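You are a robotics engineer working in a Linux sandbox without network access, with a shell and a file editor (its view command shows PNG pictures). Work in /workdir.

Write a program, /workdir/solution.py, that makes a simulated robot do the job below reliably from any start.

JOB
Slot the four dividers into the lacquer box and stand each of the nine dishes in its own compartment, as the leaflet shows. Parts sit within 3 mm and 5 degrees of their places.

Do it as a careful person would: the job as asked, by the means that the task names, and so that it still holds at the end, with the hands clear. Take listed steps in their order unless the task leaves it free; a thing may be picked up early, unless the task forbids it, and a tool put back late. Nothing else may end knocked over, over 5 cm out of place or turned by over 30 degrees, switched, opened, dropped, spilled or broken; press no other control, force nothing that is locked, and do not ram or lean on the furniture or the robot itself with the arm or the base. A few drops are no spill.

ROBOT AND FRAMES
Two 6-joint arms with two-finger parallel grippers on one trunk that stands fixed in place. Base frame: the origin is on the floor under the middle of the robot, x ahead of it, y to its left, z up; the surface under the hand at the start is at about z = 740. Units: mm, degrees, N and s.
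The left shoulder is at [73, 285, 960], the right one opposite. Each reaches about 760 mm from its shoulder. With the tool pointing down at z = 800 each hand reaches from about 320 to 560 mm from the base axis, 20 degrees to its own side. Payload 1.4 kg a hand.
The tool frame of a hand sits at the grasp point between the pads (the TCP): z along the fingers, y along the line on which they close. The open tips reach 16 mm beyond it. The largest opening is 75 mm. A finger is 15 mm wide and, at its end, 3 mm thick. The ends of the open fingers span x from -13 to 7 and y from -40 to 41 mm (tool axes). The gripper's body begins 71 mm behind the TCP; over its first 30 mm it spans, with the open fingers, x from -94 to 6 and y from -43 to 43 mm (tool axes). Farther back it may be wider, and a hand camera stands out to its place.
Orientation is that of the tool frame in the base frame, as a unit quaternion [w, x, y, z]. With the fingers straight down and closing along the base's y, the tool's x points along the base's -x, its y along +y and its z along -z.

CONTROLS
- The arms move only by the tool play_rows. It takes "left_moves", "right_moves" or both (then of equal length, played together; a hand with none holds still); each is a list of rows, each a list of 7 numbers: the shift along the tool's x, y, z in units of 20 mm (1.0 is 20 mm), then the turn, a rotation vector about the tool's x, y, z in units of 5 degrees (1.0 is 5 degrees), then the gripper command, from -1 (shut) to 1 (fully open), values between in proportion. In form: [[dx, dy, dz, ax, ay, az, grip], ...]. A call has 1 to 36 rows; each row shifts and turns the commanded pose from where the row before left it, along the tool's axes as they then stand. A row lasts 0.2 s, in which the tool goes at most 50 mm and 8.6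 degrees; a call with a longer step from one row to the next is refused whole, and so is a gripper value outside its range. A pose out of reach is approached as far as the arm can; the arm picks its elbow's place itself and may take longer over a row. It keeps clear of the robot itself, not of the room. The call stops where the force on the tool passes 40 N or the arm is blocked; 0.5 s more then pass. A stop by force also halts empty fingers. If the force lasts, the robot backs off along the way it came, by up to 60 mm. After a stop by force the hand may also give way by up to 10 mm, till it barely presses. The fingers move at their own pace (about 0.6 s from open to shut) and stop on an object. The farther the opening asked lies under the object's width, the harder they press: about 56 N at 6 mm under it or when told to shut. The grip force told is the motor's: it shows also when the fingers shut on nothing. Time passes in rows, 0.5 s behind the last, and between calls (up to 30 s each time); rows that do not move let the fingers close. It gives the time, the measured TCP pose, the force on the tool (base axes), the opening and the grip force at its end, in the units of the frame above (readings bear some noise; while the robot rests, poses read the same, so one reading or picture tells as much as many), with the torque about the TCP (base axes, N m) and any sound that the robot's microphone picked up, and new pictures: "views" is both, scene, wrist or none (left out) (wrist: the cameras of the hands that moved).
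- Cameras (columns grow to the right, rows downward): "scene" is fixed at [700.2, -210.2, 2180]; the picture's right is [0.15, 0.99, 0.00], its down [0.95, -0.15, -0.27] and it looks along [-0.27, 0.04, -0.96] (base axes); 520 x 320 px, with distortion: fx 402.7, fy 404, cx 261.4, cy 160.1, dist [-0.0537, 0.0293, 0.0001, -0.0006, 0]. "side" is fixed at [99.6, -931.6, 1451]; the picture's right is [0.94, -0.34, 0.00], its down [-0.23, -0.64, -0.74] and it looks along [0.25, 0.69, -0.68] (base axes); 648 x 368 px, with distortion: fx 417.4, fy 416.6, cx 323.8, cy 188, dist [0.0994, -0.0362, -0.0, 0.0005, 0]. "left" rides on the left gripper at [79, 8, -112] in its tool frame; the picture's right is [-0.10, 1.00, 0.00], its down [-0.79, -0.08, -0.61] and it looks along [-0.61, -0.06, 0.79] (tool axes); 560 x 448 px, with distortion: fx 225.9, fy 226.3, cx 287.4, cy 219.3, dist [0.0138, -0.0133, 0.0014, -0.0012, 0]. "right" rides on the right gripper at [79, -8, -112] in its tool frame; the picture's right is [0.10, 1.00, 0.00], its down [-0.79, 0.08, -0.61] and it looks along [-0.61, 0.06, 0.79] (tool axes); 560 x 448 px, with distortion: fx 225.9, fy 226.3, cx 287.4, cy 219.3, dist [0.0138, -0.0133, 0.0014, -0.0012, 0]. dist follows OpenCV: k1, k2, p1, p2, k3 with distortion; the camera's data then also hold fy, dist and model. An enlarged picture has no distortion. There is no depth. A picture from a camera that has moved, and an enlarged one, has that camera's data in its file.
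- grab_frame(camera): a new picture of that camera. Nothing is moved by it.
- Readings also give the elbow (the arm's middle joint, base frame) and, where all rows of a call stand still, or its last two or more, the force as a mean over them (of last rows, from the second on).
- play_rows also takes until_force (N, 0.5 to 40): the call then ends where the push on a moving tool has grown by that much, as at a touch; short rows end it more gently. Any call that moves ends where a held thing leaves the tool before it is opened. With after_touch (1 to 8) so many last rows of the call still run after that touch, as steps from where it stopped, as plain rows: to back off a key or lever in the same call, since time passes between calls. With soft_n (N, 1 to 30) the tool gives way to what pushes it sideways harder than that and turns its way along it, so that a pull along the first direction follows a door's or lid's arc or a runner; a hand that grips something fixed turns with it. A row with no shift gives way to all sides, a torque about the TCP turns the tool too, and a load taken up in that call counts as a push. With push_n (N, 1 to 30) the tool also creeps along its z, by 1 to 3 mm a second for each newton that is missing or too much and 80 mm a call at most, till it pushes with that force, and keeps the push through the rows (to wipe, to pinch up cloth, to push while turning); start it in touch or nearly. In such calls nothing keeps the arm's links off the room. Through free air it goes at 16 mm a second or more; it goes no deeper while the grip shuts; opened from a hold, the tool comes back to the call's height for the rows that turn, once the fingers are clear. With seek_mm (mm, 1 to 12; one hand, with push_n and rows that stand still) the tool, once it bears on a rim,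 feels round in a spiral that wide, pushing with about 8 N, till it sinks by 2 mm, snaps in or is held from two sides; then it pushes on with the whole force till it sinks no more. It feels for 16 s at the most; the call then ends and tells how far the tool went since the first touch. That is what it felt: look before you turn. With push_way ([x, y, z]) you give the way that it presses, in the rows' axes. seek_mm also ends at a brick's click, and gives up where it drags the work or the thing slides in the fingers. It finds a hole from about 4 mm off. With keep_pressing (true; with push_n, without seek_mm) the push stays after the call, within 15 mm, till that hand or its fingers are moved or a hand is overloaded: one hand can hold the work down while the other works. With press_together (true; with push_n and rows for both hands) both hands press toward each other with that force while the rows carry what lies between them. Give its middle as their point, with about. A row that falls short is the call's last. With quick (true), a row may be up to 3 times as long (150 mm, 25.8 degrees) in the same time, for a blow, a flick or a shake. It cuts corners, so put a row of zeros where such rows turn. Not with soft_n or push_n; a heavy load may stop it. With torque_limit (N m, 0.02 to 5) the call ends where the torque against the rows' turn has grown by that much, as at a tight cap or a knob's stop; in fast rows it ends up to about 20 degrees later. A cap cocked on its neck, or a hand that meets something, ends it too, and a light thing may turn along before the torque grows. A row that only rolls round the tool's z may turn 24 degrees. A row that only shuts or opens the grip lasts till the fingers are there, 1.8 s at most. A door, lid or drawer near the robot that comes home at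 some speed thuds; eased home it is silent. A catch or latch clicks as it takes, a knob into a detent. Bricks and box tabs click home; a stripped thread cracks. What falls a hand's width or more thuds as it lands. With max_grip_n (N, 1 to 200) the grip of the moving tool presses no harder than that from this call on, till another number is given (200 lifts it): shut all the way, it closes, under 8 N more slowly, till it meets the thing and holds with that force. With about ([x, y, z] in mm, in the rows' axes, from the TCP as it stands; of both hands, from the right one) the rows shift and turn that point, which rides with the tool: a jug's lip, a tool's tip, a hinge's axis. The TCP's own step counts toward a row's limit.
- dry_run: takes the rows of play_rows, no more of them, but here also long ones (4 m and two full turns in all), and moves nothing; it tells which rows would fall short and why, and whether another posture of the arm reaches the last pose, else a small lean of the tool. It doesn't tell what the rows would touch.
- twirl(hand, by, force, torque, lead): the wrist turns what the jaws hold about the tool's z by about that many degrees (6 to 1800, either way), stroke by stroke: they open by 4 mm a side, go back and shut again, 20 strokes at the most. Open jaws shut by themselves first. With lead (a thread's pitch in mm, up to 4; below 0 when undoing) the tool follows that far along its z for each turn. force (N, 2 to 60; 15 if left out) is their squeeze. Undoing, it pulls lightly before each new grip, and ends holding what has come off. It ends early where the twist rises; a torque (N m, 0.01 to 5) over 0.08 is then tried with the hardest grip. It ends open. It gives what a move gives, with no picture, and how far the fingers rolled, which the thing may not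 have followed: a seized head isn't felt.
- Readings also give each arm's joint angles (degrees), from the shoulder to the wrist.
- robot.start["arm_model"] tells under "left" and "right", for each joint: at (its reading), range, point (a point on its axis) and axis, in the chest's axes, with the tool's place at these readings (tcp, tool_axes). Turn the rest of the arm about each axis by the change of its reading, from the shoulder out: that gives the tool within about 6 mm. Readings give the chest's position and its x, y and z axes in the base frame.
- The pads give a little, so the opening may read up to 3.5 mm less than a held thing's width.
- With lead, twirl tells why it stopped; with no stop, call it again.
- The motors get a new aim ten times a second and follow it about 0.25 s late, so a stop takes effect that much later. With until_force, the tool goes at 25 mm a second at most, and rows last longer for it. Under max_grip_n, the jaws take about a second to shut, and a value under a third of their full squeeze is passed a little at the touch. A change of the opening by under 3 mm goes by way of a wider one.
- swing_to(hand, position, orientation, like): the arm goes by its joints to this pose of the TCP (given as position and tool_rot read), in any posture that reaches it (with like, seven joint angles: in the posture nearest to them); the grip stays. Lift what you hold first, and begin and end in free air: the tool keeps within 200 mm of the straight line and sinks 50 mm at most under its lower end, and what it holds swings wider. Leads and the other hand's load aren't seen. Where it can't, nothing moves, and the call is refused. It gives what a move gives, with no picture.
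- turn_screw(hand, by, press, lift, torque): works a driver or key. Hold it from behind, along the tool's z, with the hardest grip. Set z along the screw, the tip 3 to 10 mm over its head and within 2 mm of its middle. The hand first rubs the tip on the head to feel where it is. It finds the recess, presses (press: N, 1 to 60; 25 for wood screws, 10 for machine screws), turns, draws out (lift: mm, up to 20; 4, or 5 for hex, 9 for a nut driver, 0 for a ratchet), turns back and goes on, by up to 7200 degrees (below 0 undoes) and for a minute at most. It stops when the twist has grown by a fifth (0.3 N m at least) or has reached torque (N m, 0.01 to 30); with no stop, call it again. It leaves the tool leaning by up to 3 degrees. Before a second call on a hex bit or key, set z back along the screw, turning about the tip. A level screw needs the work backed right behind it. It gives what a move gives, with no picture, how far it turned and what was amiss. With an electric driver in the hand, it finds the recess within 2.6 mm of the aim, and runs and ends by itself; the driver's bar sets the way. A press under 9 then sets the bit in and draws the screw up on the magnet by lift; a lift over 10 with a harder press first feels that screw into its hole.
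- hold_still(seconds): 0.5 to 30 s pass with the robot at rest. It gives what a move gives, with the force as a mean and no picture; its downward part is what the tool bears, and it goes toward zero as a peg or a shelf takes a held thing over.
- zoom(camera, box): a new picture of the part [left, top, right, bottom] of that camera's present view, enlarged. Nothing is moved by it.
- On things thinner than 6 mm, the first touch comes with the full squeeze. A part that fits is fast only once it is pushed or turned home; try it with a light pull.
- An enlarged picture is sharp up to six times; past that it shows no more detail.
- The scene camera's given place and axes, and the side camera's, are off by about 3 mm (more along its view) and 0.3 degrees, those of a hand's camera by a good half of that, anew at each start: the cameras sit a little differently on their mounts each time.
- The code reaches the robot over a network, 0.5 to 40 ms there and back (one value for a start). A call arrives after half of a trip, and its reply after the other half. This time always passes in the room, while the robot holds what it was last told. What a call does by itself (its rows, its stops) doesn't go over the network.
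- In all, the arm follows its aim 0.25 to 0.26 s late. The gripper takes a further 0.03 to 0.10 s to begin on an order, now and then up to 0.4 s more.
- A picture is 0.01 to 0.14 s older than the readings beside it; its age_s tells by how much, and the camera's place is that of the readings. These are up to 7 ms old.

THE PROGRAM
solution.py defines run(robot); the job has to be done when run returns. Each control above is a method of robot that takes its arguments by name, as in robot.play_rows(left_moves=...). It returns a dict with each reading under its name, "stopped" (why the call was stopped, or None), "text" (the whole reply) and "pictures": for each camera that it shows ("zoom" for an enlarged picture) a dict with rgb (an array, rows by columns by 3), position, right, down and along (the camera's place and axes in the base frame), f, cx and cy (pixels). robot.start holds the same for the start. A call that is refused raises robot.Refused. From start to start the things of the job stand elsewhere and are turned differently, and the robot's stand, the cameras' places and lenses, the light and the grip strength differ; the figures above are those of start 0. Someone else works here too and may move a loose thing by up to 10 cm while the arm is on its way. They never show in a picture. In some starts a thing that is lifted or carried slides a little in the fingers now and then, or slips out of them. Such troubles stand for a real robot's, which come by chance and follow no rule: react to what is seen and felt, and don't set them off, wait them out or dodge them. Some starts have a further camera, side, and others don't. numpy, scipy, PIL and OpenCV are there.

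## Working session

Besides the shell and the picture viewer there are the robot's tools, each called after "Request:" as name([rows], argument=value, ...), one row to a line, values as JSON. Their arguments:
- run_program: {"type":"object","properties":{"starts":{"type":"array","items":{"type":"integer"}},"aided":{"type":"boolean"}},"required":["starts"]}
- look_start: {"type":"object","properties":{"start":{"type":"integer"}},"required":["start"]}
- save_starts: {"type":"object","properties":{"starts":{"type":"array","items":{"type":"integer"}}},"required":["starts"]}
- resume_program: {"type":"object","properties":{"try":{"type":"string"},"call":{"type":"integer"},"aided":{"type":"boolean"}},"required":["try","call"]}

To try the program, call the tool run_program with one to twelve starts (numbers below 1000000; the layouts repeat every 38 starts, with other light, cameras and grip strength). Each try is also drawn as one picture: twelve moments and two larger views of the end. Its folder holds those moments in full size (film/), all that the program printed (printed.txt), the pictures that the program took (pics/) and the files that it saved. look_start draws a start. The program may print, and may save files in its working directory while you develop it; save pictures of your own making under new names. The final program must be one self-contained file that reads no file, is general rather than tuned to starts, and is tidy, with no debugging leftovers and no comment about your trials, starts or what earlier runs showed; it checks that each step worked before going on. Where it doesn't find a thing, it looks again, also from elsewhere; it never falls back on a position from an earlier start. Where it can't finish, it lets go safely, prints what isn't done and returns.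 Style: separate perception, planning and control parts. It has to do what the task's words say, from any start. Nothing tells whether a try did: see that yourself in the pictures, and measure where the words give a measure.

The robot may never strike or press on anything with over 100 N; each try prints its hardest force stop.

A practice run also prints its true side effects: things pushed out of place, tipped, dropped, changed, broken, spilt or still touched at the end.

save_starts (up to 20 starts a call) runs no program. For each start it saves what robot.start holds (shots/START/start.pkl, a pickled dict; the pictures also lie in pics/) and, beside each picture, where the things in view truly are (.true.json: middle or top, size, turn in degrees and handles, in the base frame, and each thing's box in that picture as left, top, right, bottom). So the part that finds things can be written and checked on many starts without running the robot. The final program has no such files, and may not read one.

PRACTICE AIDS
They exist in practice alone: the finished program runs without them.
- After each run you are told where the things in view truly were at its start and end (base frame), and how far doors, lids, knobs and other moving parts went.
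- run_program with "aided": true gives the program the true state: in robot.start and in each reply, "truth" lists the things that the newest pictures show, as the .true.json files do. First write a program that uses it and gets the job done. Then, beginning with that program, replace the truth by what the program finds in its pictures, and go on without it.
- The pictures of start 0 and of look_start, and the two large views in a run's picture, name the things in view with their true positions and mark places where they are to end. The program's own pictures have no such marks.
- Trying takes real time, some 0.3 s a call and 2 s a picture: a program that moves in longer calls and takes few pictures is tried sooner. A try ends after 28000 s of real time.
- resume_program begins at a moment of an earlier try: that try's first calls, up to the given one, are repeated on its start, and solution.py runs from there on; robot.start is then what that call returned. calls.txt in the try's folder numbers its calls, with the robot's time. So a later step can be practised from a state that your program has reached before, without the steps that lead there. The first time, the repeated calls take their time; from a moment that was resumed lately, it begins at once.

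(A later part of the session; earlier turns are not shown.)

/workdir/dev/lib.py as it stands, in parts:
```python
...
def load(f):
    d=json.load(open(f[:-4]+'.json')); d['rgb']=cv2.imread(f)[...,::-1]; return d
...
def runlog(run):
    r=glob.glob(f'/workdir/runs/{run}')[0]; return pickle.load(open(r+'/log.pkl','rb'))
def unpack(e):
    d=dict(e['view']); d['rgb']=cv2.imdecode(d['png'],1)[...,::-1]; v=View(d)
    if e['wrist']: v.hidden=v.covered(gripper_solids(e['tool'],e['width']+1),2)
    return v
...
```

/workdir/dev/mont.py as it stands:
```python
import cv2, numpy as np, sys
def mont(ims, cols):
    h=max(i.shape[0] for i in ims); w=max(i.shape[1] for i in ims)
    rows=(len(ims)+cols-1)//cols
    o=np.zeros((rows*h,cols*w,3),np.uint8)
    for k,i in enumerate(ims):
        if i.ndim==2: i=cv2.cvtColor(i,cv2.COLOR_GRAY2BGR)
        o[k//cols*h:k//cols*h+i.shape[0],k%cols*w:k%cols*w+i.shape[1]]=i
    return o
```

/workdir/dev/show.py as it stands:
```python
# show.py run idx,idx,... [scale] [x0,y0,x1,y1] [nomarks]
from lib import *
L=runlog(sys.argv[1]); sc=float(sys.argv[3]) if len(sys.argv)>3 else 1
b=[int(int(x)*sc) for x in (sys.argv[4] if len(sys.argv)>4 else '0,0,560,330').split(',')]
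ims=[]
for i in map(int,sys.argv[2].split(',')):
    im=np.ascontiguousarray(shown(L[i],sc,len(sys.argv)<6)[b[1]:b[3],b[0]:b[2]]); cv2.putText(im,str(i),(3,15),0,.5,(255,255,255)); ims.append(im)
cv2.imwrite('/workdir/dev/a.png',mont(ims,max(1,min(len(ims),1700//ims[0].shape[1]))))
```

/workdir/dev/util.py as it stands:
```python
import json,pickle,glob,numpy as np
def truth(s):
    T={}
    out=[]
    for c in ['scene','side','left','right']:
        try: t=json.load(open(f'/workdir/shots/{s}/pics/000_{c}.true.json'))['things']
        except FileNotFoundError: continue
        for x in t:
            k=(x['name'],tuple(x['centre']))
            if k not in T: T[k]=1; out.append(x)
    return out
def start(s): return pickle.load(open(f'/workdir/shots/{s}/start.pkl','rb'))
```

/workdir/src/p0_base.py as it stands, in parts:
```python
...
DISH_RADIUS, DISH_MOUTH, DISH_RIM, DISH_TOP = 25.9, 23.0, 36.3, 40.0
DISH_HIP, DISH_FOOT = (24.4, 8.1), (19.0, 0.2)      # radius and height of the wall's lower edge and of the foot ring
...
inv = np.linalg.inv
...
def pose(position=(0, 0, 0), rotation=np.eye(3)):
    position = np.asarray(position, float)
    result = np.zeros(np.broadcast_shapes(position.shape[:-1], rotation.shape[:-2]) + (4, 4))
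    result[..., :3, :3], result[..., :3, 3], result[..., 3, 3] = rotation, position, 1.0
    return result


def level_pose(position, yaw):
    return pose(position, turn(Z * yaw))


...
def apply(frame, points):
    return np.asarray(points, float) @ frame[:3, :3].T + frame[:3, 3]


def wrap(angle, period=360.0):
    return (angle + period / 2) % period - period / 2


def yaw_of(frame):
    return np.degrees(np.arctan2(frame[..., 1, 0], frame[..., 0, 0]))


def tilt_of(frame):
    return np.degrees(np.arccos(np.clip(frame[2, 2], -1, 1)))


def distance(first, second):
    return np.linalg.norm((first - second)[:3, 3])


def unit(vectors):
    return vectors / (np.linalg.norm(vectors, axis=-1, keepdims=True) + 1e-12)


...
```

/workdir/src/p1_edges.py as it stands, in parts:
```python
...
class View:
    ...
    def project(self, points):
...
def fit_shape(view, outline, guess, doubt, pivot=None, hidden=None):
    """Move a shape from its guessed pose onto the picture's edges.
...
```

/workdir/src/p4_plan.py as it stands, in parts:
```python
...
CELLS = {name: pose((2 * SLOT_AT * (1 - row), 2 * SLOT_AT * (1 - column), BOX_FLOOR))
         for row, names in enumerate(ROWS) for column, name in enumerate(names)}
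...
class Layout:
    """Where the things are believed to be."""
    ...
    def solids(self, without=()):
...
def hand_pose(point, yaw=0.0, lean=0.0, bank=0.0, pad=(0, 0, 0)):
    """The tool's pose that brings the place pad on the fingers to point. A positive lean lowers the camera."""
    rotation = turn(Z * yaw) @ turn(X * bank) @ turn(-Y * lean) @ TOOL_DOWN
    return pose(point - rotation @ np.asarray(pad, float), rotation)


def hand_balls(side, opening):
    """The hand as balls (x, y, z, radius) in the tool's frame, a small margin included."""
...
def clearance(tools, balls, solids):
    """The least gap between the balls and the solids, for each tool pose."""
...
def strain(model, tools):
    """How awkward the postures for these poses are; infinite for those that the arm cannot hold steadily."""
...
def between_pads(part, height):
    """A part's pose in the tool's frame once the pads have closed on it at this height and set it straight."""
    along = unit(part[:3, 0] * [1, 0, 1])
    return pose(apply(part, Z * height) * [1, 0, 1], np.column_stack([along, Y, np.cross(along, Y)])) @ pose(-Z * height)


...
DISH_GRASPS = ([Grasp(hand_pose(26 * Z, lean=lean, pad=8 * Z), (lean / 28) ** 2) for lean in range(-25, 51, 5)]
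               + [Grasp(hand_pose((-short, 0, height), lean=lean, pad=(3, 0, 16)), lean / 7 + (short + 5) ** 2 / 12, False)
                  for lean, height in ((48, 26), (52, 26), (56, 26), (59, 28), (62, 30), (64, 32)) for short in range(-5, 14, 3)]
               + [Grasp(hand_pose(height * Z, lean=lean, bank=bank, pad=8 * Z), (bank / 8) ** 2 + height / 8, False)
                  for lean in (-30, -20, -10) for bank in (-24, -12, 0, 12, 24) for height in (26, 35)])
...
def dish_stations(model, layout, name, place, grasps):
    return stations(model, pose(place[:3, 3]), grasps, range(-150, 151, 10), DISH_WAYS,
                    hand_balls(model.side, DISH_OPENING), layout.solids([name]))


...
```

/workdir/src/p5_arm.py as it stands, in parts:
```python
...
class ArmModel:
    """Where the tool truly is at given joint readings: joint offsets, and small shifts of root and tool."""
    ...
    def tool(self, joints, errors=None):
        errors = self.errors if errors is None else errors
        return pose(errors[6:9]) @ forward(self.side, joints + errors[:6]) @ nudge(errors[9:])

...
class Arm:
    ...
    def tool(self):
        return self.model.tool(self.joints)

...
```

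View /workdir/dev/a.png

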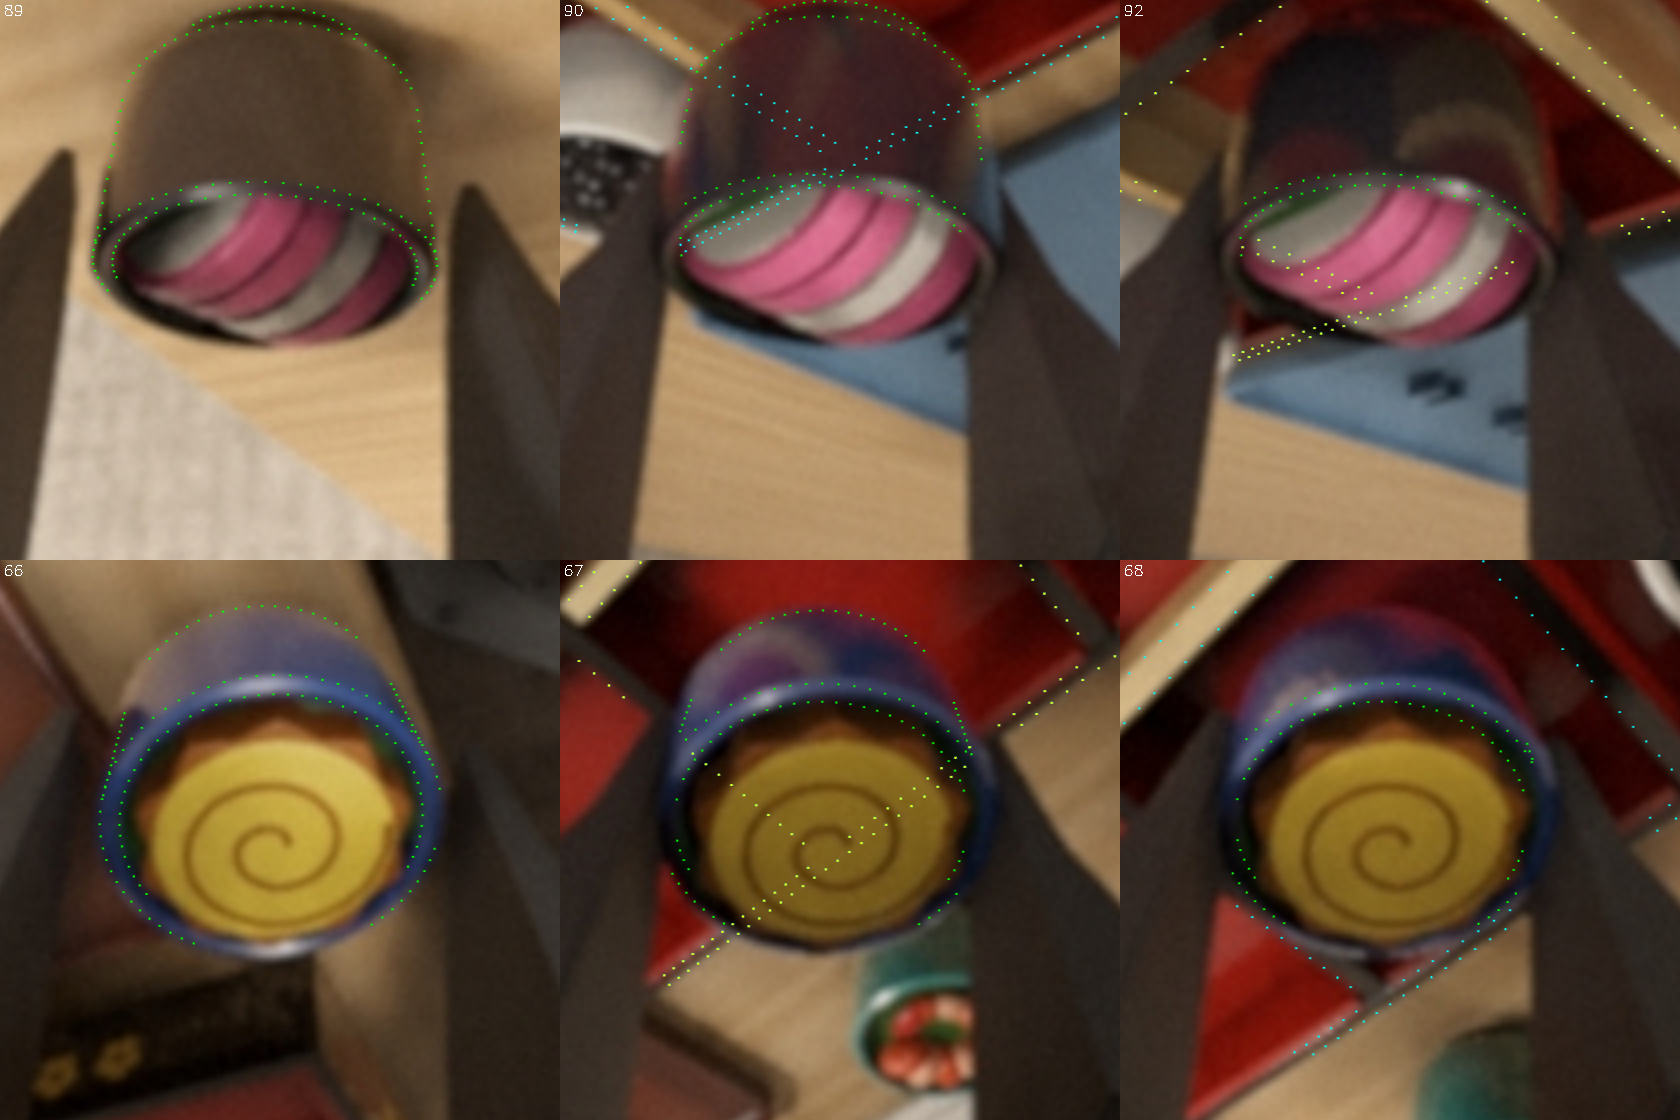

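```bash
cd /workdir/dev; cat > t33.py <<'E'
from lib import *
import os
def cases(pre):
    f=f'cache/held{pre}.pkl'
    if os.path.exists(f): return pickle.load(open(f,'rb'))
    C=[]
    for r in sorted(glob.glob('/workdir/runs/'+pre+'_*')):
        L=runlog(r.split('/')[-1]); seq=[]
        for i,e in enumerate(L):
            N={f['name'] for f in e['fits']}
            if e['wrist'] and e['held'] is not None and {'dish_outline','box_outline'}<=N: seq.append(i); continue
            if seq and e['wrist'] and {'dish_outline','box_outline'}<=N: C.append((r[-7:],seq[0],L[seq[0]-1],[L[k] for k in seq],e))
            seq=[]
    pickle.dump(C,open(f,'wb')); return C
def last(e,n): return max([f for f in e['fits'] if f['name']==n],key=lambda f:f['share'])['pose']
def truepose(e,name):
    T={t['name']:t for t in e['truth']}; B=T['lacquer box']
    p=apply(inv(level_pose(np.array(B['centre'])-15*Z,wrap(B['yaw'],90))),T[name+' dish']['centre'])
    return apply(last(e,'box_outline'),p),T[name+' dish'].get('tilt',0)
def frame(e):
    ya=unit(e['tool'][:3,1]*[1,1,0]); return np.column_stack([np.cross(ya,Z),ya,Z])
if __name__=='__main__':
    R=[]
    for run,i,pre,seq,post in cases('023'):
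        name=min(CELLS,key=lambda n:distance(CELLS[n],inv(last(post,'box_outline'))@last(post,'dish_outline')))
        e0,e1=seq[0],seq[-1]; row=[]
        for e,h in ((e0,e0['held']),(e1,e0['held']),(e1,inv(e1['tool'])@last(e1,'dish_outline'))):
            p,t=truepose(e,name); d=e['tool']@h; row+=[*((apply(d,20*Z)-p)@frame(e))[[0,2]]]
            up=(inv(last(e,'box_outline'))@d)[:3,2]@(last(e,'box_outline')[:3,:3].T@frame(e))
            row+=[np.degrees(up[0]),t]
        R.append(row); print(run,i,name[:5],'lean %3d'%np.degrees(np.arcsin(e0['held'][0,2])),' | '.join('%5.1f %5.1f t%5.1f/%d'%tuple(row[k:k+4]) for k in(0,4,8)))
    R=np.array(R); print(R.mean(0),R.std(0))
E
python3 t33.py | awk 'NR%2==1 || NR>123'
```

```text
start39 61 black lean -15   0.6  -0.5 t  0.3/1 |   0.9  -0.8 t  0.0/0 |   0.3  -0.1 t  0.1/0
start39 72 egg r lean  -9  -0.3  -1.0 t -0.4/0 |  -0.5  -1.4 t  0.0/0 |   0.3  -0.8 t  0.0/0
start39 84 kelp  lean  -9   1.2  -0.6 t -0.7/0 |   0.7  -0.2 t -0.3/0 |   0.4  -0.1 t  0.1/0
start39 96 fish  lean  -4   2.4  -1.9 t -0.6/1 |   1.9  -1.3 t -0.6/1 |   2.9  -3.7 t  0.4/1
start39 108 chest lean  -9   1.7  -1.6 t -0.5/0 |   1.2  -1.5 t  0.6/1 |  -0.1   0.6 t  0.2/1
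start39 125 salmo lean  -9   0.9  -1.0 t -0.7/1 |   1.2  -1.7 t -1.3/1 |   1.5  -1.9 t -1.0/1
start42 60 black lean  -8  -0.3   0.3 t -1.3/1 |  -0.9  -0.3 t  1.1/1 |  -0.8  -0.3 t  0.9/1
start42 72 egg r lean  -8   0.6  -1.5 t -1.4/1 |   0.3  -1.3 t  0.2/1 |   0.2  -1.6 t  0.6/1
start42 86 fish  lean  -9   1.5  -2.9 t  0.2/1 |   0.6  -2.7 t  0.8/1 |  -1.0  -0.7 t  0.8/1
start42 98 chest lean -19   1.7  -1.4 t -0.9/2 |   2.1  -1.2 t  1.2/1 |  -0.5   1.0 t  0.3/1
start42 111 lotus lean  -5   1.7  -2.6 t  0.1/0 |   1.4  -3.0 t  2.3/2 |   1.4  -1.9 t  1.1/2
start42 123 carro lean   3  -0.5  -2.5 t  1.6/1 |  -0.9  -1.5 t  0.4/0 |  -0.4  -1.8 t  0.2/0
start43 67 black lean  -9   1.5  -0.5 t -0.5/0 |   2.0  -0.4 t  0.8/1 |   1.0   0.3 t  0.8/1
start43 78 egg r lean  -9  -0.2  -0.4 t -1.0/0 |   0.3  -0.2 t -1.0/1 |  -0.1  -0.5 t -0.1/1
start43 90 fish  lean  -9   2.5  -1.4 t -0.8/1 |   2.6  -2.1 t -0.1/1 |   3.0  -3.2 t  0.1/1
start43 103 fish  lean -10   1.7  -0.6 t -0.0/0 |   1.4  -1.5 t  0.3/0 |   3.1  -3.8 t  0.0/0
start43 117 chest lean -25   2.0  -2.3 t  0.6/2 |   2.3  -1.6 t  1.9/1 |  -0.4   1.6 t  0.1/1
start43 130 salmo lean  -9   1.3  -1.7 t -1.0/1 |   1.0  -1.1 t -0.1/1 |   0.0   0.3 t -0.1/1
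start43 143 carro lean  -4   1.3  -1.4 t -0.1/1 |   1.0  -1.2 t  0.3/0 |   0.9  -1.2 t  0.5/0
start44 69 black lean -20  -0.2  -0.1 t  0.7/0 |  -0.8  -0.5 t  0.8/0 |  -0.7  -0.6 t  1.3/0
start46 66 black lean -15   0.9  -1.5 t  0.4/0 |   0.4  -1.4 t  0.4/0 |  -0.4  -0.2 t  0.1/0
start46 77 kelp  lean  -9   1.9  -1.1 t -0.5/1 |   1.0  -1.1 t -0.0/1 |   0.2  -0.6 t  0.4/1
start46 90 prawn lean -10   1.4  -1.4 t -0.2/0 |   0.8  -1.3 t  0.0/0 |   0.1  -0.5 t  0.1/0
start46 103 lotus lean  -9   1.1  -2.9 t -0.5/1 |   0.6  -2.6 t  1.0/1 |   0.9  -2.7 t  0.7/1
start46 115 lotus lean  -9   1.0  -1.3 t -0.2/0 |   1.9  -1.0 t  1.4/1 |   1.5   0.2 t  0.6/1
start46 127 carro lean  -2  -0.1  -1.5 t -2.4/4 |   0.0  -1.3 t  1.0/2 |   0.5  -2.2 t  0.5/2
start47 64 egg r lean -15   1.1  -0.5 t  0.1/1 |   1.1  -0.3 t -0.7/0 |   0.6  -0.4 t  0.3/0
start47 77 egg r lean  -9   0.0  -0.3 t -0.0/0 |   0.2  -0.1 t -0.1/0 |   0.4  -0.9 t  0.1/0
start47 90 kelp  lean  -9  -0.2  -0.2 t -0.5/0 |   0.2  -0.4 t  1.6/2 |   0.1   0.3 t  1.0/2
start47 103 prawn lean  -8   1.6  -1.1 t -1.9/2 |   0.8  -0.6 t  0.7/1 |   0.7  -0.8 t  0.7/1
start47 116 lotus lean -25   1.8  -2.2 t  0.4/1 |   2.3  -2.6 t  2.3/1 |   0.2  -0.0 t  0.6/1
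start47 127 carro lean -18   1.3  -0.1 t -1.6/2 |   0.6   0.2 t  1.3/1 |   0.4  -1.0 t  0.8/1
start53 66 egg r lean -15   0.6  -1.7 t  0.5/1 |   0.7  -1.7 t  0.0/1 |  -0.1  -0.4 t -0.0/1
start53 78 kelp  lean  -9   0.1  -1.4 t -0.5/1 |  -0.2  -0.7 t  1.4/1 |  -0.2   0.0 t  1.3/1
start53 90 prawn lean  -4   0.6  -0.7 t  0.1/0 |   0.6  -1.4 t  0.0/1 |   0.5  -1.5 t  0.1/1
start56 69 egg r lean -45   3.2  -0.3 t  1.2/4 |   3.4  -0.4 t  1.2/4 |   2.8  -1.7 t -0.1/4
start56 82 kelp  lean  -4   1.3  -1.4 t  0.1/0 |   1.3  -1.4 t  0.4/0 |   1.5  -0.6 t  0.3/0
start56 95 prawn lean   6   0.4  -1.9 t -1.5/5 |   0.3  -1.3 t  0.7/4 |   0.3  -0.8 t  0.6/4
start56 110 chest lean  -4   1.0  -1.1 t -0.6/0 |   1.6  -1.3 t -0.8/1 |   2.6  -3.4 t -0.1/1
start56 122 lotus lean  -9   1.7  -2.8 t  0.1/2 |   2.4  -3.0 t -0.1/1 |   0.9  -1.0 t  0.0/1
start60 82 black lean -35   2.4  -1.2 t  0.8/1 |   2.0  -0.6 t -2.8/3 |   1.8  -2.1 t  2.5/3
start60 99 egg r lean -42   0.3  -0.5 t  3.1/1 |   1.0  -0.5 t -0.5/3 |   2.8  -1.6 t  1.2/3
start60 114 fish  lean -45  -3.5  -6.2 t  1.1/3 |  -2.6  -6.9 t -0.9/1 |  -1.3   0.3 t  0.6/1
start60 125 chest lean -15   1.0  -1.2 t  0.2/1 |   1.0  -0.6 t  0.6/1 |  -0.9   1.7 t  0.3/1
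start60 137 salmo lean -10   1.9  -1.0 t  0.2/1 |   2.0  -1.4 t  0.0/1 |   0.9  -0.5 t -0.3/1
start65 67 black lean   2   0.6   0.7 t -2.4/1 |   0.8   0.8 t -1.1/0 |   0.8  -0.0 t  0.5/0
start65 79 egg r lean  -9   0.4   0.2 t -0.4/0 |  -0.5  -0.7 t  0.2/1 |   0.1  -2.0 t  0.4/1
start65 91 egg r lean  -4   0.2  -0.6 t -0.5/0 |  -0.3  -0.6 t  0.3/0 |  -0.3  -0.6 t  0.1/0
start65 104 egg r lean -11  -0.8  -0.9 t  0.5/0 |  -0.9  -0.3 t  1.0/1 |  -0.4   0.1 t -0.1/1
start65 116 kelp  lean  -9   1.6  -0.9 t -0.6/1 |   1.3  -1.4 t  0.4/1 |   0.3  -0.6 t  0.4/1
start65 130 prawn lean -20  -0.1  -1.2 t -0.0/1 |  -0.3  -1.3 t  1.1/1 |  -0.9  -0.0 t  0.2/1
start65 142 lotus lean  -9   0.0  -1.1 t -0.3/1 |  -0.3  -1.1 t -0.2/1 |   0.8  -2.6 t  0.3/1
start65 154 lotus lean  -9   0.6  -2.8 t -0.5/1 |   0.7  -2.8 t  0.6/0 |   0.9  -3.3 t  0.2/0
start65 167 lotus lean -10  -0.1  -2.8 t  0.3/1 |  -0.1  -2.7 t  1.0/0 |   1.2  -2.9 t -0.0/0
start65 179 lotus lean  -4   0.3  -2.6 t -0.7/1 |   0.9  -2.5 t  0.4/1 |   1.3  -2.9 t -0.0/1
start72 62 black lean -40  -0.4  -0.0 t  0.5/1 |  -0.0  -0.3 t -2.3/3 |   2.1  -1.9 t  0.6/3
start72 75 kelp  lean -29   1.9  -0.3 t -0.9/1 |   1.7  -0.7 t -2.3/2 |   3.5  -2.7 t -0.3/2
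start73 58 black lean -13   0.3  -0.5 t -1.1/1 |   0.8  -0.1 t  0.3/1 |   0.3   0.3 t  0.4/1
start73 71 egg r lean -10   0.5  -1.5 t  0.5/0 |   1.0  -1.3 t  1.2/1 |   0.6  -0.4 t  0.9/1
start73 83 kelp  lean -10   1.1  -0.3 t  0.1/0 |   0.6  -0.9 t  0.7/1 |   0.3  -0.5 t  0.6/1
start73 96 prawn lean  -4   0.8  -1.6 t -0.7/0 |   0.7  -0.7 t  0.1/1 |   0.5  -0.3 t  0.2/1
start73 108 lotus lean   0   0.4  -1.9 t  0.5/1 |   0.6  -1.9 t -0.6/1 |   0.2  -1.7 t -0.3/1
start73 114 salmo lean   6   0.4  -1.8 t -1.3/1 |   0.3  -1.8 t  1.0/1 |   0.0  -2.1 t  1.0/1
[ 0.8  -1.12 -0.21  0.9   0.78 -1.15  0.08  1.16  0.84 -1.34  0.41  1.16] [0.98 1.37 0.93 0.96 1.   1.35 1.25 1.15 1.34 1.71 0.6  1.15]
```

```bash
cd /workdir/dev; cat > t34.py <<'E'
from t33 import *
import lib
C=cases('023')
D=[]
for run,i,pre,seq,post in C:
    name=min(CELLS,key=lambda n:distance(CELLS[n],inv(last(post,'box_outline'))@last(post,'dish_outline')))
    D.append((name,pre,unpack(pre),[(e,unpack(e)) for e in seq],post,unpack(post)))
def test(label,d0=(4,.2,4,.2,4,.01),d1=(1,.01,1,.01,.3,.01),nomask=False,piv=36.3,sunk=True,**par):
    old={k:getattr(lib,k) for k in par}; vars(lib).update(par); R=[]
    for name,pre,vp,seq,post,vq in D:
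        f=pre['fits'][-1]; p=fit_shape(vp,partial(lib.dish_outline,**f['kw']),f['guess'],f['doubt'],f['pivot'],cv2.imdecode(f['hidden'],0)).pose
        e,v=seq[0]; h=between_pads(e['held']@inv(f['pose'])@p,36.3)
        r=[*((apply(e['tool']@h,20*Z)-truepose(e,name)[0])@frame(e))[[0,2]]]
        for (e,v),d,s in((seq[0],d0,False),(seq[-1],d1,sunk)):
            g=e['tool']@h; F=fit_shape(v,partial(lib.dish_outline,sunk=s),g,d,g@pose(Z*piv),0*v.hidden if nomask else None); h=inv(e['tool'])@F.pose
        p,t=truepose(e,name); r+=[*((apply(F.pose,20*Z)-p)@frame(e)),t-tilt_of(inv(last(e,'box_outline'))@F.pose),F.share]
        f=post['fits'][-1]; p=fit_shape(vq,partial(lib.dish_outline,**f['kw']),f['guess'],f['doubt'],f['pivot'],cv2.imdecode(f['hidden'],0)).pose
        r+=[*((apply(p,20*Z)-truepose(post,name)[0])@frame(post))[:2]]
        R.append(r)
    vars(lib).update(old); R=np.array(R); print('%-22s'%label,R.mean(0),R.std(0),'max',np.abs(R[:,[2,4]]).max(0),R[:,6].min().round(2),flush=True); return R
if __name__=='__main__':
    test('now')
    test('nomask',nomask=True)
    test('tight',d0=(1,.2,3,.2,3,.01),d1=(.3,.01,1,.01,.3,.01),piv=26)
    test('tight nomask',d0=(1,.2,3,.2,3,.01),d1=(.3,.01,1,.01,.3,.01),piv=26,nomask=True)
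    test('tight2 nomask',d0=(.4,.2,3,.2,3,.01),d1=(.2,.01,1,.01,.3,.01),piv=26,nomask=True)
    test('nomask full',nomask=True,sunk=False)
    test('nomask r25.6',nomask=True,DISH_RADIUS=25.6,DISH_MOUTH=22.75,DISH_HIP=(24.15,8.1))
E
python3 t34.py
```

```text
bash:  6123 Killed                     python3 t34.py
```

```bash
cd /workdir/dev; free -m; python3 - <<'E'
s=open('t34.py').read()
s=s.replace("D.append((name,pre,unpack(pre),[(e,unpack(e)) for e in seq],post,unpack(post)))","D.append((name,pre,seq,post))")
s=s.replace("    for name,pre,vp,seq,post,vq in D:\n","    for name,pre,seq,post in D:\n        vp,vq,seq=unpack(pre),unpack(post),[(e,unpack(e)) for e in(seq[0],seq[-1])]\n")
open('t34.py','w').write(s)
E
python3 t34.py
```

```text
               total        used        free      shared  buff/cache   available
Mem:            3984         256        3824          13          54        3727
Swap:              0           0           0
now                    [ 0.8  -1.15  0.84  0.19 -1.33  0.6   0.96 -0.26  0.01] [0.98 1.32 1.35 0.66 1.75 1.   0.06 0.57 0.53] max [ 7.48 12.7 ] 0.57
nomask                 [ 0.8  -1.15  1.34  0.2  -2.02  0.31  0.91 -0.26  0.01] [0.98 1.32 1.09 0.67 0.97 1.14 0.08 0.57 0.53] max [7.04 6.44] 0.6
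tight                  [ 0.8  -1.15  0.72  0.19 -1.19  0.56  0.96 -0.26  0.01] [0.98 1.32 1.08 0.66 1.15 1.04 0.06 0.57 0.53] max [4.82 4.68] 0.62
tight nomask           [ 0.8  -1.15  1.12  0.19 -1.86  0.34  0.91 -0.26  0.01] [0.98 1.32 0.97 0.67 0.94 1.18 0.08 0.57 0.53] max [5.78 7.15] 0.59
tight2 nomask          [ 0.8  -1.15  0.96  0.19 -1.69  0.34  0.91 -0.26  0.01] [0.98 1.32 0.9  0.67 0.76 1.15 0.08 0.57 0.53] max [3.8  3.73] 0.62
nomask full            [ 0.8  -1.15  1.19  0.19 -1.81  0.34  0.89 -0.26  0.01] [0.98 1.32 1.13 0.67 0.97 1.13 0.12 0.57 0.53] max [8.15 6.92] 0.56
nomask r25.6           [-0.01 -0.42  0.43  0.15 -1.05  0.41  0.92 -0.5   0.01] [1.02 1.34 1.06 0.66 1.03 1.4  0.08 0.57 0.52] max [4.95 6.81] 0.59
```

```bash
cd /workdir/dev; cat > t35.py <<'E'
from t34 import *
K=dict(d0=(.4,.2,3,.2,3,.01),d1=(.2,.01,1,.01,.3,.01),piv=26,nomask=True)
opts=[(25.6,22.75,35.5,24.15,8.1),(25.5,22.5,35.5,24.15,7.6),(25.7,22.5,35.6,24.3,7.6),(25.5,22.9,35.5,24.0,7.6),(25.7,22.7,35.7,24.0,7.5),(25.9,22.5,35.8,24.0,7.5),(25.7,22.2,35.7,24.2,7.5),(25.7,22.7,35.7,24.4,8.1)]
for r,m,h,a,b in opts[int(sys.argv[1])::2]:
    test(str((r,m,h,a,b)),DISH_RADIUS=r,DISH_MOUTH=m,DISH_RIM=h,DISH_HIP=(a,b),**K)
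E
OMP_NUM_THREADS=1 python3 t35.py 0 & OMP_NUM_THREADS=1 python3 t35.py 1; wait
```

```text
(25.5, 22.5, 35.5, 24.15, 7.6) [-0.46  0.56 -0.38  0.14  0.34  0.5   0.91 -0.2   0.05] [1.06 1.32 0.94 0.62 0.92 1.05 0.08 0.57 0.52] max [4.05 3.73] 0.62
(25.6, 22.75, 35.5, 24.15, 8.1) [-0.25  0.21 -0.24  0.15 -0.16  0.07  0.91 -0.03  0.05] [1.09 1.31 1.   0.64 0.77 1.2  0.08 0.57 0.53] max [4.93 2.81] 0.56
(25.5, 22.9, 35.5, 24.0, 7.6) [-0.17  0.23 -0.13  0.15 -0.19  0.12  0.91  0.01  0.05] [1.19 1.36 1.06 0.66 0.9  1.18 0.08 0.57 0.53] max [4.23 3.04] 0.65
(25.7, 22.5, 35.6, 24.3, 7.6) [-0.03  0.13  0.06  0.16 -0.08  0.48  0.9  -0.14  0.04] [1.04 1.32 0.92 0.62 0.83 1.03 0.08 0.56 0.52] max [3.53 2.9 ] 0.6
(25.9, 22.5, 35.8, 24.0, 7.5) [ 0.1  -0.25  0.14  0.16 -0.58  0.22  0.89 -0.19  0.03] [1.01 1.33 0.93 0.63 0.8  1.06 0.08 0.56 0.52] max [3.53 3.47] 0.6
(25.7, 22.7, 35.7, 24.0, 7.5) [-0.02 -0.04  0.04  0.16 -0.42  0.29  0.9  -0.13  0.04] [1.04 1.31 0.94 0.65 0.78 1.13 0.08 0.56 0.52] max [3.59 2.84] 0.6
(25.7, 22.7, 35.7, 24.4, 8.1) [ 0.09 -0.14  0.18  0.16 -0.47  0.4   0.9  -0.11  0.04] [1.03 1.29 0.94 0.63 0.75 1.09 0.08 0.57 0.52] max [4.1 2.8] 0.58
(25.7, 22.2, 35.7, 24.2, 7.5) [-0.27  0.25 -0.21  0.14  0.22  0.44  0.88 -0.31  0.04] [1.05 1.38 0.93 0.61 0.88 1.04 0.07 0.56 0.51] max [3.48 3.21] 0.63
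```

```bash
cd /workdir/dev; python3 show.py 023_start53 94,95 1.5 0,0,560,448; cp a.png b.png; python3 - <<'E'
from lib import *
ims=[cv2.imread('b.png')]
out=[]
for run,c in (('023_start53',(200,-268,760)),('023_start73',(245,-309,760))):
    L=runlog(run); e=[x for x in L if not x['wrist']][-1]; v=unpack(e); p=v.project(np.array(c,float)).astype(int)
    out.append(cv2.resize(v.rgb[p[1]-140:p[1]+140,p[0]-210:p[0]+210,::-1].astype(np.uint8),None,fx=2,fy=2,interpolation=cv2.INTER_CUBIC))
    print([(t['name'],t['centre'],t['size']) for t in e['truth'] if np.hypot(*(np.array(t['centre'])-c)[:2])<200])
cv2.imwrite('a.png',np.vstack([ims[0][:,:1680],np.hstack(out)]))
E
sed -n '305,335p' ../runs/023_start53/calls.txt | cut -c1-250
```

```text
[('chestnut dish', [177.0, -268.0, 760.0], [51.0, 51.0, 40.0])]
[('carrot dish', [245.0, -309.0, 764.0], [51.0, 51.0, 40.0]), ('serving tray', [365.0, -275.0, 746.0], [250.0, 320.0, 12.0])]
305 591.6 s zoom
306 591.6 s zoom
307 591.6 s zoom
308 591.6 s zoom
309 629.3 s play_rows
310 630.9 s play_rows
311 630.9 s grab_frame
312 632.5 s play_rows
313 634.6 s play_rows
314 635.3 s swing_to
315 643.3 s play_rows
316 644.8 s play_rows
317 644.8 s grab_frame
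318 644.8 s zoom
319 644.8 s zoom
320 644.8 s zoom
321 644.9 s zoom
322 644.9 s zoom
323 644.9 s zoom
324 644.9 s zoom
325 644.9 s zoom
326 644.9 s zoom
327 682.0 s play_rows
328 683.2 s play_rows
329 683.2 s grab_frame
330 684.1 s play_rows
331 685.9 s play_rows
```

View /workdir/dev/a.png

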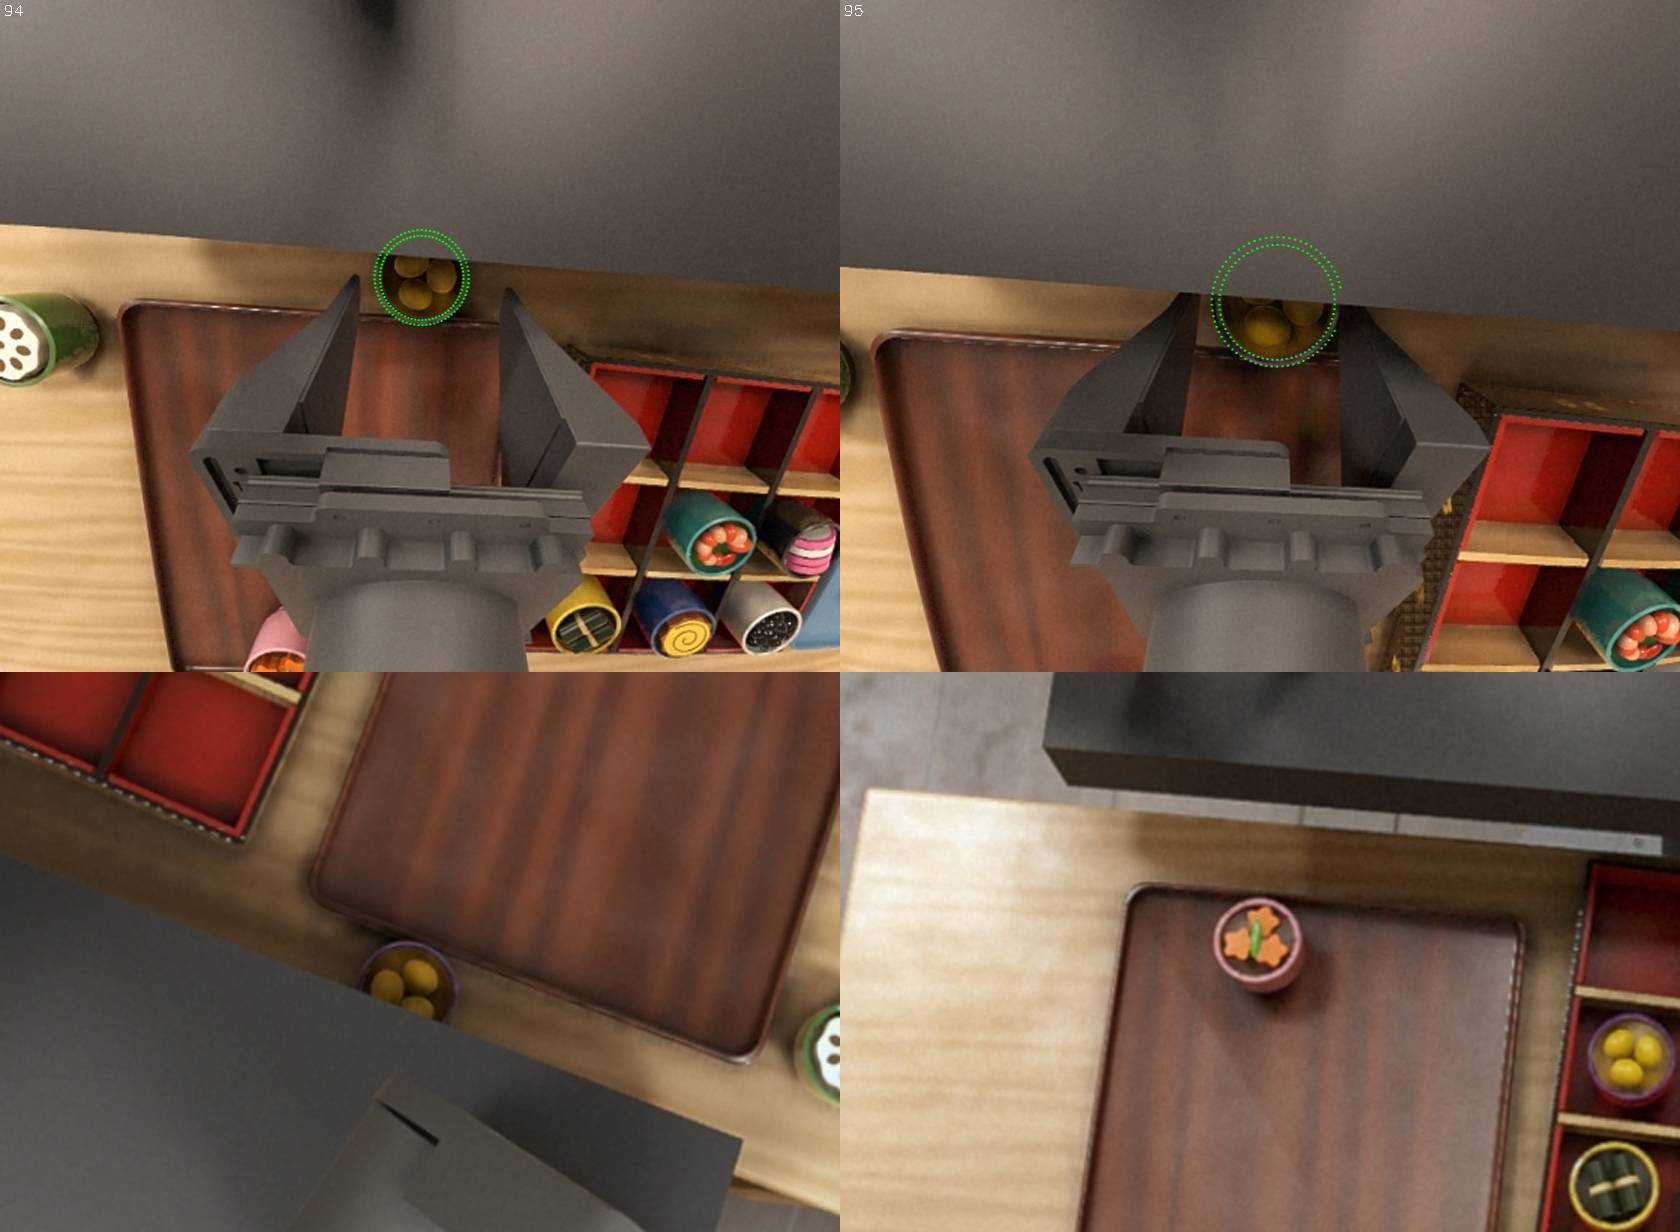

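```bash
cd /workdir/dev; cat > t36.py <<'E'
from lib import *
def state(run,call=None):
    S=pickle.load(open(glob.glob(f'/workdir/runs/{run}')[0]+'/saves.pkl','rb')); s=S[call or max(S)]
    lay=Layout(**s['layout']); models={}
    for k,a in s['arms'].items():
        m=ArmModel(k); vars(m).update(a['model']); m.setbacks=[]; models[k]=m
    return lay,models
if __name__=='__main__':
    lay,models=state('023_start73',377)
    cell=lay.box@CELLS['carrot']; print(cell[:3,3],lay.dishes['carrot'][:3,3],lay.dishes['salmon roe'][:3,3],yaw_of(lay.box))
    for place in (cell,lay.dishes['carrot']):
      for s,m in models.items():
        c,st=dish_stations(m,lay,'carrot',place,DISH_GRASPS)
        print(s,[(round(np.degrees(np.arcsin(g.tool[0,2]))),g.firm,round(x,1),round(yaw_of(t.spin))) for g,x,t in zip(DISH_GRASPS,c,st) if t])
    for s,m in models.items():
      print(s)
      for lean in range(-25,16,5):
        T=np.array([pose(cell[:3,3])@hand_pose(26*Z,yaw,lean,pad=8*Z) for yaw in range(-120,121,15)])
        print(lean,' '.join('%4.0f/%-4.0f'%(a,min(b,99)) for a,b in zip(clearance(T,hand_balls(s,63),lay.solids(['carrot'])),np.maximum(strain(m,T),strain(m,pose(50*Z)@T)))))
E
python3 t36.py
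```

```text
[214.92 -74.91 747.  ] [ 241.95 -309.62  742.  ] [218.55   2.5  746.93] -2.2376717003230717
right [(48, False, np.float64(5.8), 140), (48, False, np.float64(5.2), 140), (52, False, np.float64(4.9), 130), (52, False, np.float64(4.8), 130), (56, False, np.float64(5.8), 130), (56, False, np.float64(5.5), 130), (56, False, np.float64(5.8), 130), (56, False, np.float64(5.0), 120), (56, False, np.float64(5.1), 120), (59, False, np.float64(5.8), 130), (59, False, np.float64(5.3), 120), (59, False, np.float64(5.2), 120), (59, False, np.float64(5.3), 120), (59, False, np.float64(5.7), 120), (59, False, np.float64(6.3), 110), (59, False, np.float64(6.2), 110), (62, False, np.float64(5.5), 120), (62, False, np.float64(5.6), 120), (62, False, np.float64(5.6), 120), (62, False, np.float64(5.7), 120), (62, False, np.float64(6.3), 110), (62, False, np.float64(6.0), 110), (62, False, np.float64(6.0), 110), (64, False, np.float64(5.6), 120), (64, False, np.float64(5.7), 120), (64, False, np.float64(5.8), 120), (64, False, np.float64(6.2), 120), (64, False, np.float64(6.2), 110), (64, False, np.float64(6.0), 110), (64, False, np.float64(5.8), 110), (-30, False, np.float64(3.3), -70), (-30, False, np.float64(11.9), -70), (-30, False, np.float64(11.7), -70), (-20, False, np.float64(0.9), 20), (-20, False, np.float64(1.7), 0), (-10, False, np.float64(1.5), -20), (-10, False, np.float64(0.9), -10), (-10, False, np.float64(0.6), 30), (-10, False, np.float64(1.1), 20), (-10, False, np.float64(2.1), 90)]
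left [(48, False, np.float64(4.3), -140), (48, False, np.float64(3.9), -140), (52, False, np.float64(4.3), -130), (52, False, np.float64(4.5), -130), (-20, False, np.float64(1.2), 20), (-10, False, np.float64(2.2), -20), (-10, False, np.float64(1.2), -30), (-10, False, np.float64(0.6), -40), (-10, False, np.float64(1.0), 20)]
right [(-25, True, np.float64(0.1), -10), (-20, True, np.float64(0.1), -10), (-15, True, np.float64(0.1), -20), (-10, True, np.float64(0.2), 30), (-5, True, np.float64(0.5), 40), (0, True, np.float64(1.1), 50), (5, True, np.float64(1.8), 60), (10, True, np.float64(2.4), 60), (15, True, np.float64(2.5), 90), (20, True, np.float64(2.8), -90), (25, True, np.float64(3.0), -90), (30, True, np.float64(3.4), -90), (35, True, np.float64(3.9), -80), (40, True, np.float64(4.5), -80), (45, True, np.float64(5.3), -80), (50, True, np.float64(7.6), -70), (48, False, np.float64(6.8), -70), (48, False, np.float64(7.1), -70), (48, False, np.float64(7.6), -70), (48, False, np.float64(8.3), -70), (52, False, np.float64(8.1), -70), (52, False, np.float64(8.7), -70), (-30, False, np.float64(0.4), -50), (-30, False, np.float64(0.4), -30), (-30, False, np.float64(0.0), -30), (-30, False, np.float64(0.1), -10), (-30, False, np.float64(0.0), -10), (-30, False, np.float64(0.4), 20), (-30, False, np.float64(0.0), 20), (-30, False, np.float64(0.4), 40), (-20, False, np.float64(1.8), -70), (-20, False, np.float64(0.2), -70), (-20, False, np.float64(0.4), -50), (-20, False, np.float64(0.0), -50), (-20, False, np.float64(0.1), -10), (-20, False, np.float64(0.0), -10), (-20, False, np.float64(0.4), 30), (-20, False, np.float64(0.0), 30), (-20, False, np.float64(1.8), 50), (-20, False, np.float64(0.2), 50), (-10, False, np.float64(1.6), -90), (-10, False, np.float64(0.2), -90), (-10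, False, np.float64(0.3), -60), (-10, False, np.float64(0.0), -60), (-10, False, np.float64(0.2), 30), (-10, False, np.float64(0.1), 20), (-10, False, np.float64(0.3), 50), (-10, False, np.float64(0.0), 50), (-10, False, np.float64(1.6), 70), (-10, False, np.float64(0.2), 70)]
left [(40, True, np.float64(1.7), -80), (45, True, np.float64(0.2), -80), (50, True, np.float64(0.2), -80), (48, False, np.float64(0.1), -80), (48, False, np.float64(0.2), -80), (48, False, np.float64(0.2), -80), (48, False, np.float64(0.2), -80), (48, False, np.float64(0.2), -80), (48, False, np.float64(0.2), -80), (48, False, np.float64(0.3), -80), (52, False, np.float64(0.2), -80), (52, False, np.float64(0.2), -80), (52, False, np.float64(0.2), -80), (52, False, np.float64(0.2), -80), (52, False, np.float64(0.3), -80), (52, False, np.float64(0.3), -80), (52, False, np.float64(0.3), -80), (56, False, np.float64(0.2), -80), (56, False, np.float64(0.2), -80), (56, False, np.float64(0.2), -80), (56, False, np.float64(0.3), -80), (56, False, np.float64(0.3), -80), (56, False, np.float64(0.3), -80), (56, False, np.float64(0.4), -80), (59, False, np.float64(0.3), -80), (59, False, np.float64(0.3), -80), (59, False, np.float64(0.3), -80), (59, False, np.float64(0.3), -80), (59, False, np.float64(0.3), -80), (59, False, np.float64(0.4), -80), (59, False, np.float64(0.4), -80), (62, False, np.float64(0.8), -80), (62, False, np.float64(0.9), -80), (62, False, np.float64(0.9), -80), (62, False, np.float64(0.9), -80), (62, False, np.float64(0.9), -80), (62, False, np.float64(0.9), -80), (62, False, np.float64(0.9), -80), (64, False, np.float64(1.8), -80), (64, False, np.float64(1.8), -80), (64, False, np.float64(1.8), -80), (64, False, np.float64(1.8), -80), (64, False, np.float64(1.8), -80), (64, False, np.float64(1.8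), -80), (64, False, np.float64(1.9), -80), (-30, False, np.float64(1.8), 50), (-30, False, np.float64(7.2), 50), (-30, False, np.float64(9.3), 50)]
right
-25  -35/99    -23/99     -5/99     -2/2      -4/1     -10/0     -10/0     -10/0      -2/0     -10/0     -10/0     -10/0     -10/0     -10/0      -5/0     -23/0     -35/0   
-20  -36/99    -23/99     -7/99     -3/2      -4/0      -5/0      -5/0      -3/0      -1/0      -4/0      -5/0      -5/0      -5/0      -3/0      -7/0     -23/0     -36/0   
-15  -35/99    -25/99     -8/99     -5/2      -2/0      -3/0      -2/0      -2/0      -1/0      -2/0      -2/0      -4/0      -2/0      -5/0      -8/0     -25/0     -35/0   
-10  -35/99    -25/99     -9/99     -6/99     -1/0      -2/0      -1/0      -1/0      -0/0      -1/0      -2/0      -3/0      -1/0      -6/0      -9/0     -25/0     -35/0   
-5  -29/99    -23/99     -9/99     -8/99     -3/0      -5/0      -5/0      -5/0      -5/0      -5/0      -5/0      -4/0      -2/0      -8/0      -9/0     -23/0     -29/0   
0  -25/99    -17/99     -9/99     -9/99    -12/1     -12/0     -12/0     -12/0     -12/0     -12/0     -12/0     -12/0      -5/0      -9/0      -9/0     -17/0     -25/0   
5  -23/99    -19/99     -9/99     -8/99    -19/1     -20/0     -20/0     -20/0     -20/0     -20/0     -20/0     -20/0      -8/0      -8/0      -9/0     -19/0     -23/0   
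10  -30/99    -24/99     -9/99     -7/99    -24/1     -28/0     -28/0     -28/0     -28/0     -28/0     -28/0     -28/0     -10/0      -7/0      -9/0     -24/0     -30/0   
15  -31/99    -27/99     -9/99     -5/99    -29/2     -37/1     -37/0     -37/0     -37/0     -37/0     -37/0     -37/0     -15/0      -5/0      -9/0     -27/0     -31/0   
left
-25  -35/99    -23/99     -5/99     -2/99     -4/99    -10/99    -10/99    -10/99     -2/0     -10/0     -10/1     -10/1     -10/1     -10/99     -5/99    -23/99    -35/99  
-20  -36/1     -23/99     -7/99     -3/99     -4/99     -5/99     -5/99     -3/1      -1/0      -4/0      -5/0      -5/0      -5/1      -3/99     -7/99    -23/99    -36/99  
-15  -35/0     -25/1      -8/99     -5/99     -2/99     -3/99     -2/1      -2/0      -1/0      -2/0      -2/0      -4/0      -2/1      -5/99     -8/99    -25/99    -35/99  
-10  -35/0     -25/0      -9/0      -6/0      -1/0      -2/0      -1/0      -1/0      -0/0      -1/0      -2/0      -3/0      -1/1      -6/99     -9/99    -25/99    -35/99  
-5  -29/0     -23/0      -9/0      -8/0      -2/0      -4/0      -5/0      -5/0      -5/0      -5/0      -5/0      -5/0      -3/2      -8/99     -9/99    -23/99    -29/99  
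0  -25/0     -17/0      -9/0      -9/0      -5/0     -12/0     -12/0     -12/0     -12/0     -12/0     -12/0     -12/0     -12/99     -9/99     -9/99    -17/99    -25/99  
5  -23/0     -19/0      -9/0      -8/0      -8/0     -20/0     -20/0     -20/0     -20/0     -20/0     -20/0     -20/0     -19/99     -8/99     -9/99    -19/99    -23/99  
10  -30/0     -24/0      -9/0      -7/0     -10/0     -28/0     -28/0     -28/0     -28/0     -28/0     -28/0     -28/1     -24/99     -7/99     -9/99    -24/99    -30/99  
15  -31/0     -27/0      -9/0      -5/0     -15/0     -37/0     -37/0     -37/0     -37/0     -37/0     -37/0     -37/1     -29/99     -5/99     -9/99    -27/99    -31/99  
```

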